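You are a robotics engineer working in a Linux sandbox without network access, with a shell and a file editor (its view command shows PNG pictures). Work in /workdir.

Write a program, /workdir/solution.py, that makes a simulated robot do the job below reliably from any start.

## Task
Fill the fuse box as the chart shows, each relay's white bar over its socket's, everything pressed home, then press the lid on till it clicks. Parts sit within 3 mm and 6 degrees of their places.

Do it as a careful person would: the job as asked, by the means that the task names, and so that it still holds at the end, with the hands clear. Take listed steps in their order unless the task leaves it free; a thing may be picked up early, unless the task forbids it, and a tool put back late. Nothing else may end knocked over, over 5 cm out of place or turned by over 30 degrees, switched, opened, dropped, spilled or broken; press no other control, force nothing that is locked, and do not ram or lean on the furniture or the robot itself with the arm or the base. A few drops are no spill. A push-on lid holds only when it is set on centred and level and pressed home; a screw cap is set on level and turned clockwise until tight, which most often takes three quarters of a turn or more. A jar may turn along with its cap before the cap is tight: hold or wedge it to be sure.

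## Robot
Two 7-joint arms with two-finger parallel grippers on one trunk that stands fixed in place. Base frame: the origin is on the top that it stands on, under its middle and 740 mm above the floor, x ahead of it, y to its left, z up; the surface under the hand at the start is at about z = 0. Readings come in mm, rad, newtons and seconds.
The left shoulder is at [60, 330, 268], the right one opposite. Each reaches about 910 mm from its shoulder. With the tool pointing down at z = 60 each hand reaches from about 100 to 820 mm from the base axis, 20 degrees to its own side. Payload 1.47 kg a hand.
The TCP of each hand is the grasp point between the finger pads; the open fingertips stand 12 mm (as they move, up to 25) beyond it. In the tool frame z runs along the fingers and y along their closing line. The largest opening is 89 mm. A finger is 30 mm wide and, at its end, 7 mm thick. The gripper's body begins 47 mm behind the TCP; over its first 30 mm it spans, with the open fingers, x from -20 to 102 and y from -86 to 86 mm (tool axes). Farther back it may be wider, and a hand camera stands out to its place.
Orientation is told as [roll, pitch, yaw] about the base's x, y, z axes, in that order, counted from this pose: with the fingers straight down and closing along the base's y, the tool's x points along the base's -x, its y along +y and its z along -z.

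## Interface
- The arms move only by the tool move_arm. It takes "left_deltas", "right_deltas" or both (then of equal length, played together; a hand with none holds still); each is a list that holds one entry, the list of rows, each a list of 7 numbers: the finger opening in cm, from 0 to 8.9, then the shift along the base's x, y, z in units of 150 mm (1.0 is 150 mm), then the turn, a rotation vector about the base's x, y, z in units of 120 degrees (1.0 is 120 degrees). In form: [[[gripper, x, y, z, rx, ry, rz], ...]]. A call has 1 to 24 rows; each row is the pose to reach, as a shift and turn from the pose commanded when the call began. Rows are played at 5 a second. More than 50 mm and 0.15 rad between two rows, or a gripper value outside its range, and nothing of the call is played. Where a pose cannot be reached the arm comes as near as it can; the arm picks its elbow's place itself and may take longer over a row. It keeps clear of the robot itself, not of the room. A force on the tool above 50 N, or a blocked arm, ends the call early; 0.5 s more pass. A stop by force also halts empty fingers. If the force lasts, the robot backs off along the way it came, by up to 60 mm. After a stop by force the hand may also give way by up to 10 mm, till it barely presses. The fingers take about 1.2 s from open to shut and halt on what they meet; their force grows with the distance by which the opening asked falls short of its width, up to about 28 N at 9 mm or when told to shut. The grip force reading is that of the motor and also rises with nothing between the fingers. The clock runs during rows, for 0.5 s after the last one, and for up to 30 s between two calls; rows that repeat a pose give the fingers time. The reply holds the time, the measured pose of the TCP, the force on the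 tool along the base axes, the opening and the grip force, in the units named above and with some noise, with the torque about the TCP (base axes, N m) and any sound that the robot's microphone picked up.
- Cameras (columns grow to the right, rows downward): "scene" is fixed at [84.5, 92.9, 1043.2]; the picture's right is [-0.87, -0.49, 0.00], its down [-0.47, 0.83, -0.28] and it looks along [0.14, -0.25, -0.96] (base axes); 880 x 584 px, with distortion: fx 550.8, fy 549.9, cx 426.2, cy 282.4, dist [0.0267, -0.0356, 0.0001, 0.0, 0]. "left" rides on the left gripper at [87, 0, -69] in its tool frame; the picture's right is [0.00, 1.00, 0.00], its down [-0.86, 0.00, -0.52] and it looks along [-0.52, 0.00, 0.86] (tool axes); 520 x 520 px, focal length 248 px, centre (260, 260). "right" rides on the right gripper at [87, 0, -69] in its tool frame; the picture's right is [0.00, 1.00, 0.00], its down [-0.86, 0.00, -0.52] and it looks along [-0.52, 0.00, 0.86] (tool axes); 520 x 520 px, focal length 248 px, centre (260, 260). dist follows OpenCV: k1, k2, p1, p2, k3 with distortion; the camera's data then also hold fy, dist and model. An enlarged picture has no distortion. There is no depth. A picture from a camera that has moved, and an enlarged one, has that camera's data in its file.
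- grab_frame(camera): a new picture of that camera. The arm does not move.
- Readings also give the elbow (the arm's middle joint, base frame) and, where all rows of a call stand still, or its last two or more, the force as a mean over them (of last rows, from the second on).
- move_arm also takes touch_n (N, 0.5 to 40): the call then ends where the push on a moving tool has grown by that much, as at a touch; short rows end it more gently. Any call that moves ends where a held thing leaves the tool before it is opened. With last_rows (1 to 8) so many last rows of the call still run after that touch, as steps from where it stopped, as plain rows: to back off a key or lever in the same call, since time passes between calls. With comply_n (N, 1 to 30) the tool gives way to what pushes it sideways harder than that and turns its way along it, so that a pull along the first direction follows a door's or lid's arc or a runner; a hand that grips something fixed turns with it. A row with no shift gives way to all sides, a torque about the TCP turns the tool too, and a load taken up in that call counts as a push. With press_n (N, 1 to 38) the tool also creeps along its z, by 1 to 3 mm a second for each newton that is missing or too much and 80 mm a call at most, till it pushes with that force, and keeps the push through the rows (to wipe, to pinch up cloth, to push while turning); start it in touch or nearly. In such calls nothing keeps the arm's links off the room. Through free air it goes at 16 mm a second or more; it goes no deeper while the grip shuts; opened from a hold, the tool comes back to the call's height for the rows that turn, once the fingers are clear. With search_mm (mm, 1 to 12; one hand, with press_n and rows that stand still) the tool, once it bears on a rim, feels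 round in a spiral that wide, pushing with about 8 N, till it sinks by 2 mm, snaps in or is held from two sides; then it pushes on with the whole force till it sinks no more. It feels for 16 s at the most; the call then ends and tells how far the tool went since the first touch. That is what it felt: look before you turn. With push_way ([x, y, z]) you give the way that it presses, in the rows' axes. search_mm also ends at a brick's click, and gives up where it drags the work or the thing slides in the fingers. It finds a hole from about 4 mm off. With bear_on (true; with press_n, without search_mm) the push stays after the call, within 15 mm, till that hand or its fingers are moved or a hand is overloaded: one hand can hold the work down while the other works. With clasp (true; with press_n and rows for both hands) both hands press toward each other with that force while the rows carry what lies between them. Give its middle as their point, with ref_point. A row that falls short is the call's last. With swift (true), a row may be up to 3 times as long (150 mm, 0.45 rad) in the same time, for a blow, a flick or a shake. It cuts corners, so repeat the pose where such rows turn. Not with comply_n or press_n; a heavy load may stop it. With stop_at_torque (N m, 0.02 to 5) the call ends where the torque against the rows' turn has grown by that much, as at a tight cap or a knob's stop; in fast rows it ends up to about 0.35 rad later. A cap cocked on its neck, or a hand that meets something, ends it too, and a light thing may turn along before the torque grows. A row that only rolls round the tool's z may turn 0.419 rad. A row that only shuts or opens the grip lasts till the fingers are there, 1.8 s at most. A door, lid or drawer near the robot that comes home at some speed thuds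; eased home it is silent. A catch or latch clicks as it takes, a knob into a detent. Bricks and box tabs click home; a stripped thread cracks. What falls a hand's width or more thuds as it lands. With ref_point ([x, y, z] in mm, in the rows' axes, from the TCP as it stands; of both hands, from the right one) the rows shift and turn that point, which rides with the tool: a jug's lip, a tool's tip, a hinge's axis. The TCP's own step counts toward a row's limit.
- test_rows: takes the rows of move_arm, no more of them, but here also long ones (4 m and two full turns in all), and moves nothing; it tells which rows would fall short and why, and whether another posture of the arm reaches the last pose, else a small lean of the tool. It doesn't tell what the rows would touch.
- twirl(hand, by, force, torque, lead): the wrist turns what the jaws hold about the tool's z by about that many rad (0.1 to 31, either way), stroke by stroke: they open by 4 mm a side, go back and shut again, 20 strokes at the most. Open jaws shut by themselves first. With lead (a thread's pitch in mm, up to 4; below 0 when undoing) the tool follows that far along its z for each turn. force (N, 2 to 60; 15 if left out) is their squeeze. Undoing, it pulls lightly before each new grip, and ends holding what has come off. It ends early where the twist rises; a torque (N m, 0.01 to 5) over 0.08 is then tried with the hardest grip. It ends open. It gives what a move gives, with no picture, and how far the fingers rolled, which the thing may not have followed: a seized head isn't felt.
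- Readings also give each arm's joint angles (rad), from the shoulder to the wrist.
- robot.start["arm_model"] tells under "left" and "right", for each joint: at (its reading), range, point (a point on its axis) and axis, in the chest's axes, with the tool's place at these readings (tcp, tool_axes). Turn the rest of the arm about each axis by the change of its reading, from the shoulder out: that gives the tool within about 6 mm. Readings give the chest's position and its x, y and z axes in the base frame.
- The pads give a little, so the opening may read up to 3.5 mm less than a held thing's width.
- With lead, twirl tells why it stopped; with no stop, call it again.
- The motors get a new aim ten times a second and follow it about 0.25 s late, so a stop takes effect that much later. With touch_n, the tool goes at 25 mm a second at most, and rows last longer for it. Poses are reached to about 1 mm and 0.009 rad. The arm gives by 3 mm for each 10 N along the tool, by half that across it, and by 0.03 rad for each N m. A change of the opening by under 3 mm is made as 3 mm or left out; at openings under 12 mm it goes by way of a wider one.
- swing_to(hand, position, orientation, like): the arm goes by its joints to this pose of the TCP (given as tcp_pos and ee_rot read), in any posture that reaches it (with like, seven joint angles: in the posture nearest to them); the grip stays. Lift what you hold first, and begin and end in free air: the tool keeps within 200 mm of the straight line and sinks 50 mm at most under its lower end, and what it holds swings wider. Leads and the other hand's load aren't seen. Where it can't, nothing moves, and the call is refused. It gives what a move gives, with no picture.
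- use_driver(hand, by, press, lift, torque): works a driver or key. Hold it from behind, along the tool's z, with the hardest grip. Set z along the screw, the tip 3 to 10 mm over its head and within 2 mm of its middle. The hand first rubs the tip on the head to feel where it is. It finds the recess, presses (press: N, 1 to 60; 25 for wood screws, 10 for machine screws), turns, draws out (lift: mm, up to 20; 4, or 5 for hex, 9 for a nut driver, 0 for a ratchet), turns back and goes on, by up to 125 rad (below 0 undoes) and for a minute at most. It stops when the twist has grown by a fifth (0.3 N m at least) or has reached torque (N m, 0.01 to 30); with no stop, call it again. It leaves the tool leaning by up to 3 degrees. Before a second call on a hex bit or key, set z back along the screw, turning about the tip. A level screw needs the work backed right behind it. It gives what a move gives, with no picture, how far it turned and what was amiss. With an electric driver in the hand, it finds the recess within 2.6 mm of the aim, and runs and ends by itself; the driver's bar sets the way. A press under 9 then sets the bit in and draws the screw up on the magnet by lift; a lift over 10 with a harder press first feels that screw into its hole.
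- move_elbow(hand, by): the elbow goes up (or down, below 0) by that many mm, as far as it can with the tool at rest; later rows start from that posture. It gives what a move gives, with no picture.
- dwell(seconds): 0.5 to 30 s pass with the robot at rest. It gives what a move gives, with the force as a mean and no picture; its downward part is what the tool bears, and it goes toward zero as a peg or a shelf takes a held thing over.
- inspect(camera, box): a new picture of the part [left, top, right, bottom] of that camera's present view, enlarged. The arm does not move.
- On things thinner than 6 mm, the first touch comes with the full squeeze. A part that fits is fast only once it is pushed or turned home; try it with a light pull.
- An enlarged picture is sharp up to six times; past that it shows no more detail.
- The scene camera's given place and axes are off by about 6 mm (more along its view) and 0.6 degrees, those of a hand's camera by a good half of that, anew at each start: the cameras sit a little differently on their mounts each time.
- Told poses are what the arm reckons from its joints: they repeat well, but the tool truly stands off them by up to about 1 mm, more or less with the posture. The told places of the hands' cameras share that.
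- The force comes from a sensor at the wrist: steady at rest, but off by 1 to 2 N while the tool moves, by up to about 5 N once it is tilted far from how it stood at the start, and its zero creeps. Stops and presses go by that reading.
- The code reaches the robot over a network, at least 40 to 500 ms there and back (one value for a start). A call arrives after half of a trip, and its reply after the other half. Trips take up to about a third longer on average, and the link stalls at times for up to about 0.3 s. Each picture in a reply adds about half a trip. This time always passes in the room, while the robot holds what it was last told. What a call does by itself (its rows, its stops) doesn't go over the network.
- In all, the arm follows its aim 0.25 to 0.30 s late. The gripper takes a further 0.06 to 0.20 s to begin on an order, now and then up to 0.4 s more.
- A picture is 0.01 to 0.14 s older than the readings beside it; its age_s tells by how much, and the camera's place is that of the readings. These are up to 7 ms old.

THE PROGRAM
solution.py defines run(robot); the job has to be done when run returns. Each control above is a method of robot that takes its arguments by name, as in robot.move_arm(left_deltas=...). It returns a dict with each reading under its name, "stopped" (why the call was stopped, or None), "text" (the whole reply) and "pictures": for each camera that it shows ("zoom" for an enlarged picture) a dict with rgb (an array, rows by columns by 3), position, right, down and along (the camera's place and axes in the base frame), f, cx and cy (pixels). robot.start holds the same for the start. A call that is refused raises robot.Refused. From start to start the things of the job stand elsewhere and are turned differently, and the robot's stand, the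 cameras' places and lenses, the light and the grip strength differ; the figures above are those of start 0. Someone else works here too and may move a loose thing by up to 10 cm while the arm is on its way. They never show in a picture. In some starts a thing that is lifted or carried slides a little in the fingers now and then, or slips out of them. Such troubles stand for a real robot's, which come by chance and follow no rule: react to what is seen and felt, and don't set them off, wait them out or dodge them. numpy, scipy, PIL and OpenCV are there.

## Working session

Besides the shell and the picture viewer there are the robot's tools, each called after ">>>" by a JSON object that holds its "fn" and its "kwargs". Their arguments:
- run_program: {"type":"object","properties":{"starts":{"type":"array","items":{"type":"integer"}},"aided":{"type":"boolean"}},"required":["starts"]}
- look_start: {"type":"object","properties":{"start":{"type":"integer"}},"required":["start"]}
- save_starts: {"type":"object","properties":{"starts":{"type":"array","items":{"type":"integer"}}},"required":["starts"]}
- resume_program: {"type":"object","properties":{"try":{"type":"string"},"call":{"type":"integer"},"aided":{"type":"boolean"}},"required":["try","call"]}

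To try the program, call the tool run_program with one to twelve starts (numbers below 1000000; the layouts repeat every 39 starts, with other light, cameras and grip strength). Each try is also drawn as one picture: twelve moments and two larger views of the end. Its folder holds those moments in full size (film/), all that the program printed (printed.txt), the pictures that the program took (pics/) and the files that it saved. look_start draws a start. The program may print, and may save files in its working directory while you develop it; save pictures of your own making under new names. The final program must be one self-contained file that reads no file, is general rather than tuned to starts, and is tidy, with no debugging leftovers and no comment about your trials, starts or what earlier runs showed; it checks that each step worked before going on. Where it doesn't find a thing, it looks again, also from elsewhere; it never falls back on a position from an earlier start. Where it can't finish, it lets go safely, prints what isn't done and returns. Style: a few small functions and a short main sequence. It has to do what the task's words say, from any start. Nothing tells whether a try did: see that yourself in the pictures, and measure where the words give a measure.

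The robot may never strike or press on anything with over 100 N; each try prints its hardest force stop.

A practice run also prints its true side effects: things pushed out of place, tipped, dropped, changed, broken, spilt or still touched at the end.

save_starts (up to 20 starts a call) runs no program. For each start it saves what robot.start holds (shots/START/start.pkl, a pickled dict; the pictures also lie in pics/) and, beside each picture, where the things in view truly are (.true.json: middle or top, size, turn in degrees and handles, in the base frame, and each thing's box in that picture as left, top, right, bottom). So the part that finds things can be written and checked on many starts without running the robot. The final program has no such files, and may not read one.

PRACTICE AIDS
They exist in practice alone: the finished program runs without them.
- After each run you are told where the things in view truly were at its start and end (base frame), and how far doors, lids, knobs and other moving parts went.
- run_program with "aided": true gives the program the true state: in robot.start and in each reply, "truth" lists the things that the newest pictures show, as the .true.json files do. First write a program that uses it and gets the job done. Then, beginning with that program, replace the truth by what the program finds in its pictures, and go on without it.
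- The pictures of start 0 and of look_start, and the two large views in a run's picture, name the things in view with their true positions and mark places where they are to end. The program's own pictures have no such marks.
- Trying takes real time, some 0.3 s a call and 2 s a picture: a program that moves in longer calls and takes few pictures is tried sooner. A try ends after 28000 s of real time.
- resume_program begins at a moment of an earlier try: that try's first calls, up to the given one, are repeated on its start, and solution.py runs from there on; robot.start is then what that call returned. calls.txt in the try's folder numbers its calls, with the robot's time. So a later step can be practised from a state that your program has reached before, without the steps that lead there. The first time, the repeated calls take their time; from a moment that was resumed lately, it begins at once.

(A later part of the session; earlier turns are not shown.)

```bash
cd /workdir && cat src/b_sight.py src/b_parts.py
```

```text
# ------------------------------------------------------------------ sight

class View:
    """One picture of a hand's camera."""

    def __init__(self, picture, hand, covers):
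        self.rgb, self.hand, self.covers = np.float32(picture["rgb"]), hand, covers
        axes = Rotation.from_matrix(np.array([picture[k] for k in ("right", "down", "along")]).T)
        self.told = pose(picture["position"], axes.as_matrix())
        self.focal, self.centre = picture["f"], np.array([picture["cx"], picture["cy"]]) - 0.5

    @property
    def eye(self):
        return self.told @ self.hand.mount

    @property
    def ahead(self):
        """The point of the bench in the middle of the picture."""
        return self.on_level(self.centre[None], 0)[0]

    def pixels(self, points):
        local = place(inv(self.eye), points)
        return self.focal * local[..., :2] / np.maximum(local[..., 2:], 1) + self.centre

    def rays(self, pixels):
        return np.c_[(pixels - self.centre) / self.focal, np.ones(len(pixels))] @ self.eye[:3, :3].T

    def on_level(self, pixels, height):
        """Where the pixels' rays meet a level plane."""
        rays, origin = self.rays(pixels), self.eye[:3, 3]
        return origin + rays * (height - origin[2]) / np.minimum(rays[:, 2:], -1e-3)

    def grain(self, point):
        """The size of a pixel at a point."""
        return max(place(inv(self.eye), point)[2], 1) / self.focal

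    def sample(self, image, points):
        """The image's values at a table of points; zero outside the picture."""
        pixels = np.float32(self.pixels(points))
        return np.concatenate([cv2.remap(image, part, None, cv2.INTER_LINEAR)
                               for part in np.array_split(pixels, len(pixels) // 30000 + 1)])

    def shows(self, points, things=()):
        pixels = self.pixels(points)
        seen = ((pixels > 3) & (pixels < len(self.rgb) - 4)).all(1)
        for thing in (*self.covers, *things):
            seen[seen] = ~thing.hides(points[seen], self.eye[:3, 3])
        return seen

    def edges(self, thing, others, spacing):
        """Points on the visible edges of a thing, no closer in the picture than spacing, and the edges' ways."""
        points, ways = place(thing.frame, thing.shape.points), thing.shape.ways @ thing.frame[:3, :3].T
        seen = np.flatnonzero(self.shows(points, (thing, *others)))
        cells = np.int32(self.pixels(points[seen]) * self.grain(thing.frame[:3, 3]) / spacing)
        seen = seen[np.unique(cells @ (1, 4096), return_index=True)[1]]
        return place(thing.frame, thing.shape.outline(seen, place(inv(thing.frame), self.eye[:3, 3]))), ways[seen]

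    def faces(self, thing, others=()):
        """The visible points of a thing's skin and the area that each takes in the picture."""
        points = place(thing.frame, thing.shape.skin)
        areas = thing.shape.patches @ thing.frame[:3, :3].T @ unit(self.eye[:3, 3] - thing.frame[:3, 3])
        seen = (areas > 0) & self.shows(points, others)
        return points[seen], areas[seen]

    def bench_mask(self, things=()):
        """Per pixel, whether the bench top shows there, past the robot and the things."""
        steps = np.arange(2, 520, 5)
        seen = self.shows(self.on_level(grid(steps, steps, 0)[:, 1::-1], 0), things)
        return seen.reshape(104, 104).repeat(5, 0).repeat(5, 1)


def find_edges(view, thing, reach, others=()):
    """For each visible edge point: the point, the way across the edge, and the
    distance to and contrast of the best picture edge within reach."""
    points, ways = view.edges(thing, others, 1)
    across = unit(np.cross(points - view.eye[:3, 3], ways))
    if not len(points):
        return points, across, np.zeros(0), np.zeros(0)
    grain = view.grain(thing.frame[:3, 3])
    step = max(reach / 10, 0.8 * grain)
    shifts = step * np.arange(-int(reach / step) - 2, int(reach / step) + 3)
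    image = cv2.GaussianBlur(np.sqrt(view.rgb + 8), (0, 0), 0.8 * step / grain)
    lines = points[:, None] + shifts[:, None] * across[:, None]
    profile = sum(view.sample(image, lines + along * ways[:, None]) for along in (-1.5 * step, 0, 1.5 * step)) / 3
    slope = np.linalg.norm(profile[:, 2:] - profile[:, :-2], axis=2)
    before, peak, after = slope[:, :-2], slope[:, 1:-1], slope[:, 2:]
    merit = np.minimum(peak, 1.5) * ((peak >= before) & (peak > after)) * np.exp(-(shifts[2:-2] / reach) ** 2)
    best = np.arange(len(points)), merit.argmax(1)
    fraction = 0.5 * (before - after)[best] / np.minimum((before - 2 * peak + after)[best], -1e-6)
    return points, across, shifts[2:-2][best[1]] + step * np.clip(fraction, -1, 1), peak[best] * (merit[best] > 0)


FREE = np.array([20, 20, 20, 0.3, 0.3, 0.3])
LEVEL = np.array([20, 20, 0.01, 1e-4, 1e-4, 0.3])
LEANING = np.array([20, 20, 2, 0.3, 0.3, 0.3])


def fit(thing, views, reaches, doubt=LEVEL, others=()):
    """Shift and turn a thing till its edges lie on those in the pictures.
    Doubt says how far each of its six coordinates may be off."""
    first = thing.frame
    for reach in reaches:
        points, across, misses, contrast = map(np.concatenate, zip(*(find_edges(v, thing, reach, others) for v in views)))
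        rows = np.c_[across, np.cross(points - thing.frame[:3, 3], across)]
        weights, spent, step = np.clip(contrast / 0.5 - 0.3, 0, 1), offset(first, thing.frame), np.zeros(6)
        for tolerance in reach * np.array([0.6, 0.4, 0.25, 0.15, 0.15]):
            trust = weights / (1 + ((misses - rows @ step) / tolerance) ** 2) ** 2 / (tolerance + 0.5) ** 2
            step = np.linalg.solve(rows.T * trust @ rows + np.diag(doubt ** -2.0), rows.T * trust @ misses - spent / doubt ** 2)
        thing.frame = moved(thing.frame, step)
    return thing


def match(shape, frames, view, reach, others=(), fill=None, cell=0.8):
    """Slide each frame across the view, by up to reach, to where the shape's edges meet most
    picture edges and its faces cover most of a fill map. Returns the things so placed, the best first."""
    scale, count = view.grain(frames[0][:3, 3]) / cell, int(reach / cell)
    image, fill = (cv2.resize(full, None, fx=scale, fy=scale, interpolation=cv2.INTER_AREA)
                   for full in (np.sqrt(view.rgb + 8), 0 * view.rgb[..., 0] if fill is None else fill))
    across, down = (cv2.Sobel(cv2.GaussianBlur(image, (0, 0), 0.6), -1, *order, scale=0.25) for order in ((1, 0), (0, 1)))
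    slopes = np.array([np.linalg.norm(np.cos(a) * across + np.sin(a) * down, axis=2) for a in np.arange(12) * np.pi / 12])
    crests = np.clip((slopes - 1.5 * np.roll(slopes, 6, 0) - 0.12) / 0.35, 0, 1)
    maps = [(crest + cv2.dilate(crest, np.ones((3, 3)))) / 2 - 0.4 for crest in crests] + [fill]
    maps = np.pad(np.float32(maps), ((0, 0), (count, count + 1), (count, count + 1)), constant_values=-0.2)
    windows = np.lib.stride_tricks.sliding_window_view(maps, (2 * count + 1,) * 2, (1, 2))
    results = []
    for frame in frames:
        thing = Thing(shape, frame)
        (points, ways), (skin, areas) = view.edges(thing, others, 2), view.faces(thing, others)
        along = view.pixels(points + ways) - view.pixels(points)
        layers = np.r_[np.round(np.arctan2(along[:, 0], -along[:, 1]) * 12 / np.pi) % 12, np.full(len(skin), 12)]
        x, y = np.int32((view.pixels(np.vstack([points, skin])) + 0.5) * scale).T
        scores = np.tensordot(np.float32(np.r_[np.ones(len(points)), areas / 25]), windows[np.int32(layers), y, x], 1)
        row, column = np.unravel_index(scores.argmax(), scores.shape)
        thing.frame = pose(view.eye[:3, :2] @ (column - count, row - count) * cell) @ frame
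        results.append((scores.max(), thing))
    return [thing for _, thing in sorted(results, key=lambda result: -result[0])]


def calibrate(hand, box, views):
    """Work out how the camera sits on a hand from its views of the box; returns the box's frame."""
    corners = np.vstack([RELAY_SOCKETS, FUSE_SOCKETS])
    seen = [fit(match(BOX, [box.frame], view, 16, cell=1.2)[0], [view], (4, 3, 2, 1.2, 1), FREE) for view in views]
    if min(edge_hits(thing, [view], 0.6).mean() for thing, view in zip(seen, views)) < 0.55:
        raise Setback(f"the {hand.name} camera does not show the box clearly")
    pixels = [view.pixels(place(thing.frame, corners)) for thing, view in zip(seen, views)]

    def misses(guess):
        hand.mount = moved(np.eye(4), guess[:6] * [1, 1, 1, 0.002, 0.002, 0.002])
        frame = moved(box.frame, [*guess[6:8], 0, 0, 0, guess[8] / 100])
        return frame, np.r_[np.ravel([v.pixels(place(frame, corners)) - p for v, p in zip(views, pixels)]), guess[:6] / 4]

    return misses(least_squares(lambda guess: misses(guess)[1], np.zeros(9)).x)[0]


def edge_hits(thing, views, tolerance, others=()):
    """Per visible edge point, how well a picture edge bears it out (0 to 1)."""
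    found = [find_edges(view, thing, 2 * tolerance, others) for view in views]
    return np.concatenate([np.clip(contrast / 0.4 - 0.3, 0, 1) * np.exp(-(miss / tolerance) ** 2)
                           for _, _, miss, contrast in found] + [[0]])


def ring(half_x, half_y, z):
    return np.vstack([grid(np.linspace(-half_x, half_x, 5), [-half_y, half_y], z),
                      grid([-half_x, half_x], np.linspace(-half_y, half_y, 7)[1:-1], z)])


def brightness(rgb):
    return np.log(rgb.max(2) + 10)


def warmth(rgb):
    return np.log((rgb[..., 0] + 10) / (rgb[..., 2] + 10))


# Per large thing: a picture feature, points where it is high, points where it
# is low, how the thing stands, and the turns to try.
PATTERNS = {
    BOX: (brightness,
          np.vstack([RELAY_SOCKETS + d for d in grid([-9, 9], [-9, 9], 0)] + [FUSE_SOCKETS + 9 * d for d in (X, -X)]
                    + [ring(85, 130, 0)]),
          np.vstack([grid(4, np.arange(-90, 91, 15), 38), grid([25, 45], [-50, 0, 50], 42), ring(58, 103, 24),
                     grid(-27, np.arange(-67.5, 68, 27), 42)]), np.eye(4), range(0, 360, 6)),
    HOLDER: (warmth, np.vstack([ring(48, 95, 20), grid(0, np.arange(-60, 61, 30), 20)]), ring(76, 123, 10),
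             np.eye(4), range(0, 180, 9)),
    LID: (brightness, ring(88, 132, 35), np.vstack([ring(53, 97, 58), ring(20, 70, 58)]), np.eye(4), range(0, 180, 9)),
    CHART: (brightness, np.vstack([ring(137, 200, 0), FUSE_TILES + 20 * X, FUSE_TILES - 20 * X, RELAY_TILES + 28 * X]),
            np.vstack([FUSE_TILES[1:] + (s, 26, 0) for s in (-20, 20)] + [grid(-4, np.arange(-160, 161, 40), 0),
                      grid([-90, -50, 20, 60], [-183, 183], 0), grid([20, 60], [-92, 0, 92], 0)]),
            CHART_SLOPE, range(-45, 46, 6)),
}


def locate(shape, views, others=()):
    """Search the bench for one of the large things; None if it isn't in view."""
    feature, high, low, stance, yaws = PATTERNS[shape]
    points = place(stance, np.vstack([high, low]))
    signs = np.r_[np.ones(len(high)), -np.ones(len(low))]
    spots = grid(np.arange(60, 680, 10), np.arange(-720, 640, 10), 0)
    spots = spots[np.all([thing.distance(spots) > 30 for thing in others] + [spots[:, 0] > 0], 0)]
    leads = []
    for view in views:
        image = cv2.GaussianBlur(feature(view.rgb), (0, 0), 1.5) + 10
        image *= view.bench_mask(others)
        near = spots[view.shows(spots, others)]
        for yaw in yaws if len(near) else ():
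            values = view.sample(image, near[:, None] + place(turn(Z, yaw), points))
            seen = values > 8
            values = (values - (values * seen).sum(1, keepdims=True) / (seen.sum(1, keepdims=True) + 1e-6)) * seen
            match = values @ signs / np.sqrt((values ** 2).sum(1) + 0.01 * len(signs))
            leads += [(match[k], pose(near[k]) @ turn(Z, yaw) @ stance) for k in np.argsort(-match)[:2]]
    starts = [pose(shift) @ frame for _, frame in sorted(leads, key=lambda lead: -lead[0])[:3]
              for shift in np.outer((0, 28, -28), frame[:3, 0] * (1, 1, 0))]
    tries = [fit(Thing(shape, frame), views, (18, 13, 9, 6, 4), others=others) for frame in starts]
    scored = [(edge_hits(thing, views, 3, others), thing) for thing in tries]
    hits, best = max(scored, key=lambda entry: entry[0].sum() / (len(entry[0]) + 100), default=([0], None))
    return best if np.mean(hits) > 0.3 else None



# ---------------------------------------------------------- finding parts

# Per colour: its hue and the least saturation that counts as that colour.
HUES = {"red": (2, 0.26), "orange": (21, 0.26), "yellow": (44, 0.3), "green": (133, 0.08), "blue": (224, 0.18)}
COLOURS = [*HUES, "white", "black"]
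# The ways a part may rest: how far it is tipped from upright, and how it may be rolled about its own axis.
STANCES = {FUSE: [(87, [0]), (0, [0])], RELAY: [(0, [0]), (180, [0]), (90, [0, 90, 180, 270])]}


def middle(part):
    return place(part.frame, part.shape.centre)


def tints(view, holder=None, others=()):
    """Per pixel the index of its colour; -1 where it shows bench or holder, -2 where it can't be told."""
    grey = view.hand.grey
    hue, saturation, value = cv2.split(cv2.cvtColor(np.float32(view.rgb / grey * grey.mean()), cv2.COLOR_RGB2HSV))
    hues, least = np.array(list(HUES.values())).T
    nearest = np.abs((hue[..., None] - hues + 180) % 360 - 180).argmin(2)
    vivid = (saturation > least[nearest]) & (saturation * value > 14)
    clear = view.bench_mask(others)
    wood = clear & ~view.bench_mask([holder]) if holder else 0 * clear > 0
    bare = clear & ~wood & ~vivid
    level = np.uint8(np.where(bare, value, np.median(value[bare]) if bare.any() else 128).clip(0, 255)[::5, ::5])
    level = cv2.resize(cv2.medianBlur(level, 2 * int(min(11 / view.grain(view.ahead), 50)) + 3), value.shape)
    plain = np.select([~clear, value > 1.17 * level, value < 0.62 * level], [-2, len(HUES), len(HUES) + 1], -1)
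    result = np.where(vivid, nearest, plain)
    if wood.any():
        wood = cv2.dilate(np.uint8(wood), np.ones((15, 15))) > 0
        result[wood & vivid & (np.abs(hue - np.median(hue[wood & vivid])) < 5.5)] = -1
    return result


def colour_at(view, labels, points):
    """The hue that a good share of the points show, or None."""
    x, y = np.int32(view.pixels(points).clip(0, len(labels) - 1)).T
    counts = [np.sum(labels[y, x] == k) for k in range(len(HUES))]
    return COLOURS[np.argmax(counts)] if max(counts) > 0.3 * len(points) else None


def fill_map(labels, colour):
    """Above zero where a picture shows the colour, below where it shows something else."""
    wrong = -1 if colour in HUES else np.where((labels >= 0) & (labels < len(HUES)), -1, -0.4 * (labels > -2))
    return np.float32(np.where(labels == COLOURS.index(colour), 1, wrong))


def blotches(view, labels):
    """The colours and middle pixels of patches that may be parts, the fullest first."""
    found = []
    for k, colour in enumerate(COLOURS):
        share = cv2.GaussianBlur(np.float32(labels == k), (0, 0), 7 / view.grain(view.ahead))
        wide = cv2.blur(share, (int(90 / view.grain(view.ahead)),) * 2, borderType=cv2.BORDER_REPLICATE)
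        share -= np.maximum(2 * wide - 0.4, 0)
        peaks = np.argwhere((share == cv2.dilate(share, np.ones((9, 9)))) & (share > (0.25 if colour in HUES else 0.4)))
        found += [(share[y, x], colour, np.array([x, y])) for y, x in peaks]
    return [entry[1:] for entry in sorted(found, key=lambda entry: -entry[0])]


def surface(view, pixel, supports):
    """The point just short of where a pixel's ray meets the bench or a support."""
    end = view.on_level(pixel[None], 0)[0]
    line = end + np.outer(np.arange(120, -1, -1), unit(view.eye[:3, 3] - end))
    inside = np.min([support.distance(line) for support in supports], 0) < 0
    return line[max(np.argmax(np.r_[inside, True]) - 12, 0)]


def settle(part, view, supports):
    """Slide a part along the line of sight till it lies on the bench or a support."""
    ray = unit(middle(part) - view.eye[:3, 3])
    slides = -place(part.frame, part.shape.points)[:, 2].min() / ray[2] - np.arange(0, 70, 0.5)
    body = place(part.frame, part.shape.skin) + slides[:, None, None] * ray
    depths = np.min([support.distance(body).min(1) for support in supports], 0)
    part.frame = pose(slides[0 if depths[0] > -2 else np.argmax(depths > -0.2)] * ray) @ part.frame
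    return part


def judged(part, view, fill, others, tolerance=0.7):
    """The part, with how much of the picture it explains and how clearly."""
    hits, (skin, areas) = edge_hits(part, [view], tolerance, others), view.faces(part, others)
    filled = view.sample(fill, skin[None])[0] @ areas if len(skin) else 0
    part.merit, part.clarity = (hits - 0.4).sum() + filled / 15, hits.sum() / (len(hits) + 20)
    return part


def best_of(parts):
    return max(parts, key=lambda part: part.merit)


def lying(shape, view, spot, fill, supports, things):
    """The likeliest poses of a part that rests on one of its faces."""
    for tip, rolls in STANCES[shape]:
        frames = [pose(spot) @ turn(Z, yaw) @ turn(Y, tip) @ turn(Z, roll) @ pose(-shape.centre)
                  for roll in rolls for yaw in np.arange(0, 360, 7.5)]
        for part in match(shape, frames, view, 16, things, fill)[:4]:
            yield judged(fit(settle(part, view, supports), [view], (2.5, 1.5, 1), LEVEL, things), view, fill, things)


def leaning(shape, view, spot, fill, supports, things):
    """The likeliest poses of a part that leans any way."""
    chance = np.random.default_rng(0)
    frames = [pose(spot, axes) @ pose(-shape.centre) for axes in Rotation.random(1000, chance).as_matrix()]
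    for reach, spread in ((12, 0.15), (4, 0.07)):
        leads = [settle(part, view, supports) for part in match(shape, frames, view, reach, things, fill)[:12]]
        frames = [moved(part.frame @ pose(shape.centre), np.r_[0, 0, 0, chance.normal(0, spread, 3)]) @ pose(-shape.centre)
                  for part in leads for _ in range(20)]
    for part in match(shape, frames, view, 3, things, fill)[:5]:
        fit(part, [view], (2.5, 1.5, 1), LEANING, things)
        yield judged(fit(settle(part, view, supports), [view], (1, 1), LEANING / 20, things), view, fill, things)


def recognise(view, labels, colour, shapes, spot, supports, others=()):
    """The part of a colour that best explains the picture near a spot."""
    fill, things = fill_map(labels, colour), (*supports, *others)
    part = best_of(lead for shape in shapes for lead in lying(shape, view, spot, fill, supports, things))
    if part.merit > 15 and part.clarity < 0.72:
        other = best_of(lead for shape in shapes for lead in leaning(shape, view, middle(part), fill, supports, things))
        part = other if other.merit > 1.1 * part.merit else part
    part.colour = colour
    return part
```

```bash
cd /workdir && cat src/c_arms.py src/d_bench.py
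```

```text
# ------------------------------------------------------------------- arms

# Balls (centre in the tool frame, radius) that cover the wrist and the gripper.
TOOL_BALLS = np.array([(0, 0, -275, 42), (0, 0, -230, 40), (0, 0, -185, 40), (0, 10, -135, 42), (0, -10, -135, 42),
                       (0, 26, -78, 33), (0, -26, -78, 33), (-42, 0, -100, 24), (95, 0, -82, 23), (55, 0, -107, 16),
                       (0, 45, -45, 18), (0, -45, -45, 18), (0, 20, -12, 17), (0, -20, -12, 17)], float)
RADII = np.r_[48, 45, 45, 45, 48, 48, 45, 40, 45, 44, 42, 42, 40, 35, 35, 40, TOOL_BALLS[:, 3]]
MARGINS = np.r_[np.full(19, 12), np.full(7, -14), np.full(4, -60)]
UPPER_ARM, FOREARM = slice(0, 5), slice(13, None)
REST = np.array([1.57, -0.3, -2.2, 1.5, -0.25, 1.45, -2.0])


class Arm:
    """Kinematics of one arm; every method takes a stack of postures."""

    def __init__(self, model, chest):
        self.zero, self.limits = np.array(model["at"]), np.array(model["range"]).T
        self.pivots, self.axes = place(chest, model["point"]), unit(np.array(model["axis"]) @ chest[:3, :3].T)
        self.zero_tool = chest @ pose(model["tcp"], Rotation.from_matrix(np.array(model["tool_axes"]).T).as_matrix())
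        self.side = np.sign(self.axes[0, 2])

    def chain(self, angles):
        """The tool's pose, and a point on and the way of each joint's axis."""
        frames, pivots, axes = np.tile(np.eye(4), (len(angles), 1, 1)), [], []
        for pivot, axis, angle in zip(self.pivots, self.axes, (angles - self.zero).T[..., None, None]):
            pivots.append(frames[:, :3, :3] @ pivot + frames[:, :3, 3])
            axes.append(frames[:, :3, :3] @ axis)
            cross = np.cross(np.eye(3), axis)
            frames[:, :3, :3] = frames[:, :3, :3] @ (np.eye(3) + np.sin(angle) * cross + (1 - np.cos(angle)) * cross @ cross)
            frames[:, :3, 3] = pivots[-1] - frames[:, :3, :3] @ pivot
        return frames @ self.zero_tool, np.stack(pivots, 1), np.stack(axes, 1)

    def solve(self, tools, angles, rounds=30):
        """Postures for the tool poses, found from the given ones, and which fit."""
        for _ in range(rounds):
            now, pivots, axes = self.chain(angles)
            miss = offset(now, tools) / [300, 300, 300, 1, 1, 1]
            gain = np.concatenate([np.cross(axes, now[:, None, :3, 3] - pivots) / 300, axes], 2)
            step = (gain @ np.linalg.solve(gain.transpose(0, 2, 1) @ gain + 0.003 * np.eye(6), miss[..., None]))[..., 0]
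            step /= np.maximum(1, np.abs(step).max(1, keepdims=True) / 0.5)
            angles = np.clip(angles + step, self.limits[0] + 0.06, self.limits[1] - 0.06)
        return angles, np.linalg.norm(miss, axis=1) < 0.004

    def balls(self, angles):
        tools, pivots, axes = self.chain(angles)
        shoulder, elbow, wrist = pivots[:, 1], pivots[:, 3], pivots[:, 4]
        upper, fore = unit(pivots[:, 2] - shoulder), axes[:, 4] * self.side
        at_shoulder, at_elbow, at_wrist = (self.side * axes[:, k] for k in (1, 3, 5))
        bend = wrist - 215 * fore
        links = [shoulder, *(shoulder + 80 * at_shoulder + d * upper for d in (0, 70, 140)), shoulder + 170 * upper,
                 shoulder + 240 * upper, elbow, elbow + 40 * at_elbow, elbow - 75 * at_elbow,
                 (elbow + bend) / 2 - 75 * at_elbow, bend - 70 * at_elbow, bend, wrist - 140 * fore,
                 wrist - 70 * fore - 35 * at_wrist, wrist - 60 * at_wrist, wrist]
        return np.concatenate([np.stack(links, 1), place(tools, TOOL_BALLS[:, :3])], 1)

    def room(self, angles, things, other, margins=0):
        """The least room to spare from the bench, the things, the arm itself and the other arm's balls."""
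        balls = self.balls(angles)
        gaps = np.min([balls[..., 2]] + [thing.distance(balls.reshape(-1, 3)).reshape(len(balls), -1)
                                         for thing in things], 0) - RADII - margins
        own = ball_gap(balls[:, FOREARM], RADII[FOREARM], balls[:, UPPER_ARM], RADII[UPPER_ARM])
        return np.min([gaps[:, 6:].min(1), own - 5, ball_gap(balls, RADII, other, RADII) - 25], 0)

    def seeds(self, tools):
        """For each tool pose, elbow-up postures with the wrist either way to solve from."""
        way = tools[:, :3, 3] - 200 * tools[:, :3, 2] - self.pivots[0]
        heading = np.arctan2(way[:, 1], way[:, 0]) * self.side
        table = np.array([(lean, -0.4, -lean, 2.2, roll, bend, twist) for lean in (-0.9, 0, 0.9)
                          for roll, bend in ((0, 1.3), (2.4, -0.8), (-2.4, -0.8)) for twist in (-1.6, 1.6)])
        return table + heading[:, None, None] * np.eye(7)[0]


def ball_gap(balls, radii, others, other_radii):
    return (np.linalg.norm(balls[:, :, None] - others[:, None], axis=3) - radii[:, None] - other_radii).min((1, 2))


class Hand:
    """One arm with its gripper and camera, moving among the things of a bench."""

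    def __init__(self, bench, name):
        start = bench.reading
        self.bench, self.name = bench, name
        self.arm = Arm(start["arm_model"][name], pose(start["chest position"], np.array(start["chest axes"]).T))
        self.side, self.mount, self.grey = np.sign(self.arm.pivots[0, 1]), np.eye(4), None
        self.asked, self.held, self.other = 89, None, None
        self.rest_tool = self.arm.chain(REST[None])[0][0]

    def read(self, what):
        return np.array(self.bench.reading[f"{self.name}_{what}"], float)

    @property
    def tool(self):
        return pose(self.read("tcp_pos"), Rotation.from_euler("xyz", self.read("ee_rot")).as_matrix()) @ DOWN

    @property
    def opening(self):
        return self.bench.reading[f"{self.name}_opening"]

    @property
    def angles(self):
        return self.read("joint angles")

    def postures(self, paths, now=None):
        """For each path of tool poses, the cost of the best posture to begin it
        with (infinite if there is none), and that posture."""
        paths, now = np.asarray(paths), self.angles if now is None else now
        seeds = np.concatenate([self.arm.seeds(paths[:, 0]), np.tile(now, (len(paths), 1, 1))], 1)
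        count, things = seeds.shape[1], self.bench.large_things()
        aside = self.other.arm.balls(REST[None])
        angles, cost = seeds.reshape(-1, 7), 0
        for k in range(paths.shape[1]):
            angles, good = self.arm.solve(np.repeat(paths[:, k], count, 0), angles, 8 if k else 30)
            first = angles if k == 0 else first
            slack = np.minimum(angles - self.arm.limits[0], self.arm.limits[1] - angles)
            room = np.full(len(angles), -99.0)
            if good.any():
                room[good] = self.arm.room(angles[good], things, aside, MARGINS)
            here = 12 * np.maximum(0.35 - slack, 0).sum(1) + np.maximum(25 - room, 0) / 6 + np.where(room > 0, 0, np.inf)
            cost = np.maximum(cost, here + np.maximum(380 - self.arm.chain(angles)[1][:, 3, 2], 0) / 30)
        cost = cost + np.abs(first - now) @ [0.4, 0.4, 0.3, 0.3, 0.4, 0.3, 0.15] + 1.5 * (first[:, 5] < 0) + 4 * (np.abs(first[:, 2]) > 1.4)
        best = cost.reshape(-1, count).argmin(1) + count * np.arange(len(paths))
        return cost[best], first[best]

    def way_room(self, postures, other):
        way = np.vstack([np.linspace(a, b, 16) for a, b in zip(postures, postures[1:])])
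        things, balls = self.bench.large_things(), self.other.arm.balls(other[None])
        ends = self.arm.room(way[[0, -1]], things, balls).min()
        heights = self.arm.chain(way)[0][:, 2, 3]
        return min(self.arm.room(way, things, balls).min() - min(20, ends - 3), heights.min() - min(200, *heights[[0, -1]]) + 25)

    def route(self, goal, other):
        """Postures to pass on a clear way to the goal."""
        ends = np.array([self.angles, goal])
        ways = [[]]
        for height in (230, 360, 480):
            tools = self.arm.chain(ends)[0]
            tools[:, 2, 3] = np.maximum(tools[:, 2, 3], height)
            high, across = self.arm.solve(tools, ends)[0], self.arm.solve(tools[1:], ends[:1])[0]
            ways += [[high[0]], [high[1]], list(high), [across[0], high[1]]]
        for way in ways + [[REST], [high[0], REST, high[1]]]:
            if self.way_room([ends[0], *way, goal], other) > 0:
                return way
        raise NoWay

    def swing(self, tool, angles):
        turned = Rotation.from_matrix((tool @ DOWN)[:3, :3]).as_euler("xyz")
        self.bench.call("swing_to", hand=self.name, position=tool[:3, 3].tolist(), orientation=turned.tolist(),
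                        like=angles.tolist())
        self.check_at(tool, 6)

    def travel(self, tool, goal):
        """Swing along a clear route. If there is none, edge into the open for another try and return False."""
        try:
            for angles in self.route(goal, self.other.angles):
                self.swing(self.arm.chain(angles[None])[0][0], angles)
            self.swing(tool, goal)
        except NoWay:
            self.glide((eased(self.tool, 60), 30))
            return False
        return True

    def go(self, *path, alone=False):
        """Bring the tool to the path's first pose, in a posture from which the rest can follow.
        The other arm makes way if need be, unless this one is to go alone."""
        for ease in (0, 70, 140):
            entry = eased(path[0], ease)
            cost, goal = self.postures([[entry, *path]])
            if np.isinf(cost[0]):
                continue
            along = self.arm.solve(np.array(path), np.tile(goal, (len(path), 1)), 12)[0]
            mine = self.arm.balls(np.vstack([along, np.linspace(self.angles, goal[0], 12)[1:]]))
            if not alone and (ease or ball_gap(mine, RADII, self.other.arm.balls(self.other.angles[None]), RADII).min() < 30):
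                self.other.retire()
            if self.travel(entry, goal[0]):
                return self.glide((path[0], 35)) if ease else None
        raise NoWay(f"the {self.name} arm finds no way to {path[-1][:3, 3].round()}")

    def retire(self):
        if np.abs(self.angles - REST).max() > 0.2 and not any(self.travel(self.rest_tool, REST) for _ in range(4)):
            raise NoWay(f"the {self.name} arm can't make way")

    def check_at(self, tool, within):
        miss = offset(self.tool, tool)
        if np.linalg.norm(miss[:3]) > within or np.linalg.norm(miss[3:]) > 0.06:
            raise Setback(f"the {self.name} hand is {np.linalg.norm(miss[:3]):.0f} mm short of {tool[:3, 3].round()}")

    def rows(self, *legs):
        """Shifts and turns from here through the legs, each a tool pose and the longest step toward it."""
        rows, last = [], self.tool
        for tool, pace in legs:
            step = offset(last, tool)
            count = int(max(np.linalg.norm(step[:3]) / pace, np.linalg.norm(step[3:]) / 0.12)) + 1
            rows += list(moved(last, np.outer(np.arange(1, count + 1) / count, step)))
            last = tool
        return moved(np.eye(4), offset(self.tool, np.array(rows)))

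    def deltas(self, steps):
        return {f"{self.name}_deltas": [[[self.asked / 10, *(step[:3] / 150).tolist(), *np.degrees(step[3:] / 120).tolist()]
                                         for step in steps]]}

    def can_glide(self, *tools):
        steps = offset(self.tool, np.array(tools))
        return "fall short" not in self.bench.ask("test_rows", **self.deltas(steps))["text"]

    def glide(self, *legs, **stops):
        """Move along straight lines, in as many calls as the rows need."""
        rows, start = self.rows(*legs), np.eye(4)
        for first in range(0, len(rows), 24):
            self.bench.call("move_arm", **self.deltas(offset(start, rows[first:first + 24])), **stops)
            start = rows[min(first + 24, len(rows)) - 1]
            if self.bench.reading["stopped"]:
                break

    def press(self, force, **options):
        """Push along the tool; tells whether something was heard to catch."""
        self.bench.call("move_arm", **self.deltas(np.zeros((8, 6))), press_n=force, **options)
        return any(sound in self.bench.reading["text"].partition("heard")[2] for sound in ("snap", "click"))

    def grip(self, opening):
        self.asked = float(np.clip(opening, 0, 89))
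        self.bench.call("move_arm", **self.deltas(np.zeros((1, 6))))
        return self.opening

    def take(self, thing, level):
        """Note a thing as held, and a tool pose in which it can be put down."""
        self.held, self.level = Thing(thing.shape, inv(self.tool) @ thing.frame, thing.colour), level

    @property
    def load(self):
        return Thing(self.held.shape, self.tool @ self.held.frame, self.held.colour)

    def let_go(self, opening):
        self.held = None
        self.grip(opening)

    def look(self, point=None, span=70):
        """A picture of the whole view, or of so many mm around a point; None if that is out of view."""
        if point is None:
            picture = self.bench.ask("grab_frame", camera=self.name)["pictures"][self.name]
        else:
            local = place(inv(self.tool @ CAMERA @ self.mount), point)
            focal = self.bench.focal
            middle, half = 260 + focal * local[:2] / max(local[2], 1), int(np.clip(focal * span / 2 / max(local[2], 1), 44, 260))
            if np.abs(middle - 260).max() > 255:
                return None
            corner = np.clip(middle - half, 0, 520 - 2 * half).astype(int).tolist()
            picture = self.bench.ask("inspect", camera=self.name,
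                                     box=corner + [c + 2 * half for c in corner])["pictures"]["zoom"]
        view = View(picture, self, [Thing(gripper(round(self.other.opening)), self.other.tool), self.bench.seen_feet]
                    + [Balls(hand.arm.balls(hand.angles[None])[0, :21], RADII[:21] + 5) for hand in (self.other,)]
                    + [Balls(self.arm.balls(self.angles[None])[0, :13], RADII[:13] + 5)])
        view.covers.append(Thing(gripper(round(self.opening)), view.told @ inv(CAMERA)))
        return view


def eased(tool, distance):
    """The tool, shifted toward the open space over the middle of the bench."""
    way = np.array([380, tool[1, 3], max(340, tool[2, 3] + 30)]) - tool[:3, 3]
    return pose(unit(way) * min(distance, np.linalg.norm(way))) @ tool


def sighting(point, distance, heading, slant):
    """The tool pose whose camera sees a point from a distance, slanted from straight down toward a heading."""
    tool = turn(Z, heading) @ turn(Y, 31.14 - slant) @ DOWN
    return pose(point - distance * (tool @ CAMERA)[:3, 2] - (tool @ CAMERA)[:3, 3]) @ tool



# -------------------------------------------------------------- the bench

class Bench:
    """The robot's hands, and what they know of the things before them."""

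    def __init__(self, robot):
        self.robot, self.reading = robot, robot.start
        self.focal = robot.start["pictures"]["left"]["f"]
        self.hands = left, right = [Hand(self, name) for name in ("left", "right")]
        left.other, right.other = right, left
        self.feet, self.seen_feet = (robot_feet([hand.arm.pivots[0] for hand in self.hands], berth) for berth in (25, 0))
        self.box = self.holder = self.lid = self.chart = None
        self.empty, self.seated, self.loose = [], [], []
        self.failed_grasps, self.mirages, self.last_place = [], [], None

    def ask(self, control, **arguments):
        try:
            return getattr(self.robot, control)(**arguments)
        except self.robot.Refused as refusal:
            raise NoWay(f"{control} was refused: {refusal}") from None

    def call(self, control, **arguments):
        """Move, and check that nothing stopped the arm unasked and that the hands still hold what they held."""
        self.reading = self.ask(control, **arguments)
        if self.reading["stopped"] and not {"touch_n", "press_n"} & set(arguments):
            raise Setback(self.reading["stopped"])
        for hand in self.hands:
            if hand.held and hand.opening < 5:
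                self.last_place, hand.held = hand.tool[:3, 3], None
                raise Setback(f"the {hand.name} hand lost what it held")

    def large_things(self):
        return [thing for thing in (self.feet, self.box, self.holder, self.lid, self.chart or UNSEEN) if thing]

    def supports(self):
        return [self.box, self.holder, Thing(BOX_FITTINGS, self.box.frame), *self.seated]

    def obstacles(self, but=None):
        return [*self.supports(), self.feet, self.lid, self.chart, *(part for part in self.loose if part is not but)]

    def labels(self, view):
        return tints(view, self.holder, [self.box, self.lid, self.chart, *self.seated])

    def doubts(self, tool):
        """A cost for each grasp like this one that has failed."""
        return 15 * sum(np.linalg.norm(offset(tool, failed) * [1, 1, 1, 40, 40, 40]) < 12 for failed in self.failed_grasps)

    def missing(self):
        """How many parts of each shape and colour the empty sockets need beyond the known ones."""
        return Counter((s.shape, s.colour) for s in self.empty) - Counter((p.shape, p.colour) for p in self.loose)


def glance(hands, point, distance, headings, slant):
    """Bring the handiest camera to where it sees a point; returns its hand, or None."""
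    tools = [sighting(np.array(point, float), distance, heading, slant) for heading in headings]
    options = [(cost, hand, tool) for hand in hands
               for cost, tool in zip(hand.postures([[tool] for tool in tools])[0], tools) if cost < np.inf]
    for _, hand, tool in sorted(options, key=lambda option: option[0])[:3]:
        try:
            hand.go(tool)
            return hand
        except Setback as setback:
            print("Trying another view:", setback)
    return None


def find_large_things(bench):
    """Look over the bench for the box, the parts holder and the lid."""
    views = []
    for x, y, heading in ((350, 260, 0), (300, 120, 30), (250, 400, -30)):
        for hand in sorted(bench.hands, key=lambda hand: hand.side * hand.tool[1, 3]):
            if glance([hand], (x, y * hand.side, 0), 480, [heading * hand.side], 15):
                views.append(hand.look())
                hand.grey = np.median(views[-1].rgb[views[-1].bench_mask()], 0) if hand.grey is None else hand.grey
        bench.box = bench.box or locate(BOX, views)
        bench.holder = bench.holder or bench.box and locate(HOLDER, views, [bench.box])
        bench.lid = bench.lid or bench.holder and locate(LID, views, [bench.box, bench.holder])
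        if bench.lid and all(hand.grey is not None for hand in bench.hands):
            return
    raise Setback("the box, the holder or the lid is not to be seen")


def tile_colour(view, tile):
    points = place(tile, grid(np.linspace(-28, 16, 8), np.linspace(-8, 8, 5), 0))
    return colour_at(view, tints(view), points) or (
        "white" if np.median(view.sample(view.rgb, points[None])) > view.hand.grey.mean() else "black")


def read_chart(bench):
    """Find the chart and note the colour that each socket is to take."""
    for shift in (0, 200, -200, 400, -400):
        hand = glance(bench.hands, (600, bench.box.frame[1, 3] / 2 + 50 + shift, 100), 500, [0], 50)
        view = hand and hand.look()
        chart = view and locate(CHART, [view], [bench.box])
        if chart and view.shows(place(chart.frame, np.vstack([RELAY_TILES, FUSE_TILES]))).all():
            view = hand.look(chart.frame[:3, 3], 460)
            fit(chart, [view], (4, 3, 2), FREE)
            slots = [Thing(shape, pose(socket) @ turn(Z, yaw), tile_colour(view, chart.frame @ pose(tile)))
                     for shape, sockets, tiles, yaw in ((RELAY, RELAY_SOCKETS, RELAY_TILES, 0), (FUSE, FUSE_SOCKETS, FUSE_TILES, 90))
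                     for socket, tile in zip(sockets, tiles)]
            bench.chart = chart
            return slots
    raise Setback("the chart is not to be seen")


def calibrate_hand(bench, hand):
    """Learn how a hand's camera sits, and with that the box's exact place."""
    centre, views = place(bench.box.frame, 35 * Z), []
    for heading in (90, -90, 0, 45, -45, 180):
        if len(views) < 3 and glance([hand], centre, 240, [heading], 31):
            views.append(hand.look(centre, 230))
    if len(views) < 2:
        raise Setback(f"the {hand.name} camera gets no two views of the box")
    bench.box.frame = calibrate(hand, bench.box, views)
    return hand.look()


def get_bearings(bench):
    for hand in bench.hands:
        hand.glide((eased(hand.tool, 100), 35))
    find_large_things(bench)
    slots = read_chart(bench)
    views = [calibrate_hand(bench, hand) for hand in bench.hands]
    fit(bench.holder, views, (8, 5, 3, 2), others=[bench.box])
    bench.empty = [Thing(slot.shape, bench.box.frame @ slot.frame, slot.colour) for slot in slots]


# ------------------------------------------------------------- the survey

def examine(bench, hand, spot, colour, shapes, strict=False):
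    """Look closely at a spot; returns the part that lies there, or None."""
    view = hand.look(spot, 100)
    if view is None:
        return None
    labels = bench.labels(view)
    spots = [(found, surface(view, pixel, bench.supports())) for found, pixel in blotches(view, labels)]
    spots = [(np.linalg.norm(at - spot) + 40 * (found != colour), found, at) for found, at in spots
             if np.linalg.norm(at - spot) < 30 and (found == colour or colour == "white" and found in HUES)]
    _, colour, spot = min(spots, key=lambda entry: entry[0], default=(0, colour, spot))
    part = recognise(view, labels, colour, shapes, spot, bench.supports(), [bench.lid, bench.chart])
    if part.merit < 35 + 40 * strict or part.clarity < 0.52 + 0.1 * strict:
        return None
    part.colour = colour_at(view, labels, view.faces(part, bench.supports())[0]) or colour
    return part


def spot_parts(bench, hand, strict):
    """Add the missing parts that a hand's camera sees to the loose ones."""
    view, tried = hand.look(), []
    for colour, pixel in blotches(view, bench.labels(view)):
        shapes = [shape for shape, wanted in bench.missing() if wanted == colour or colour == "white" and shape is FUSE]
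        spot = surface(view, pixel, bench.supports())
        ray = spot + np.outer(np.arange(-20, 50, 2), unit(view.eye[:3, 3] - spot))
        known = [part for part in bench.loose if part.distance(ray).min() < 4]
        if (not shapes or len(tried) > 20 or any(part.colour == colour or colour not in HUES for part in known)
                or not -45 < spot[0] < 620 or np.linalg.norm(spot - view.ahead) > 420
                or any(np.linalg.norm(spot - other) < 20 and colour == was for was, other in tried + bench.mirages)):
            continue
        tried.append((colour, spot))
        shapes += [slot.shape for slot in bench.empty if slot.colour == colour]
        part = examine(bench, hand, spot, colour, set(shapes), strict)
        if part:
            bench.loose = [other for other in bench.loose if np.linalg.norm(middle(other) - middle(part)) > 12] + [part]


def survey(bench):
    """Look from one place after another till no part is missing."""
    y = bench.holder.frame[1, 3] - 30
    vantages = [((330, y - 200, 0), 460, [0], 15), ((330, y + 200, 0), 460, [0], 15),
                ((130, y, 0), 380, [90, -90, 180], 25), ((300, y - 100, 0), 360, [90, 135], 15),
                ((300, y + 100, 0), 360, [-90, -135], 15), ((200, y + 300, 0), 400, [90, 45], 30),
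                ((200, y - 300, 0), 400, [-90, -45], 30), ((430, y, 0), 400, [0, 45, -45], 20),
                ((100, y + 150, 0), 330, [180, 135, -135], 30), ((100, y - 150, 0), 330, [180, 135, -135], 30)]
    if bench.last_place is not None:
        vantages = [(bench.last_place * (1, 1, 0), 340, range(0, 360, 45), 15)] + vantages
    for count, vantage in enumerate(vantages):
        hand = bench.missing() and glance(bench.hands, *vantage)
        if hand:
            spot_parts(bench, hand, strict=count < 5)
    if bench.missing():
        bench.mirages = []
```

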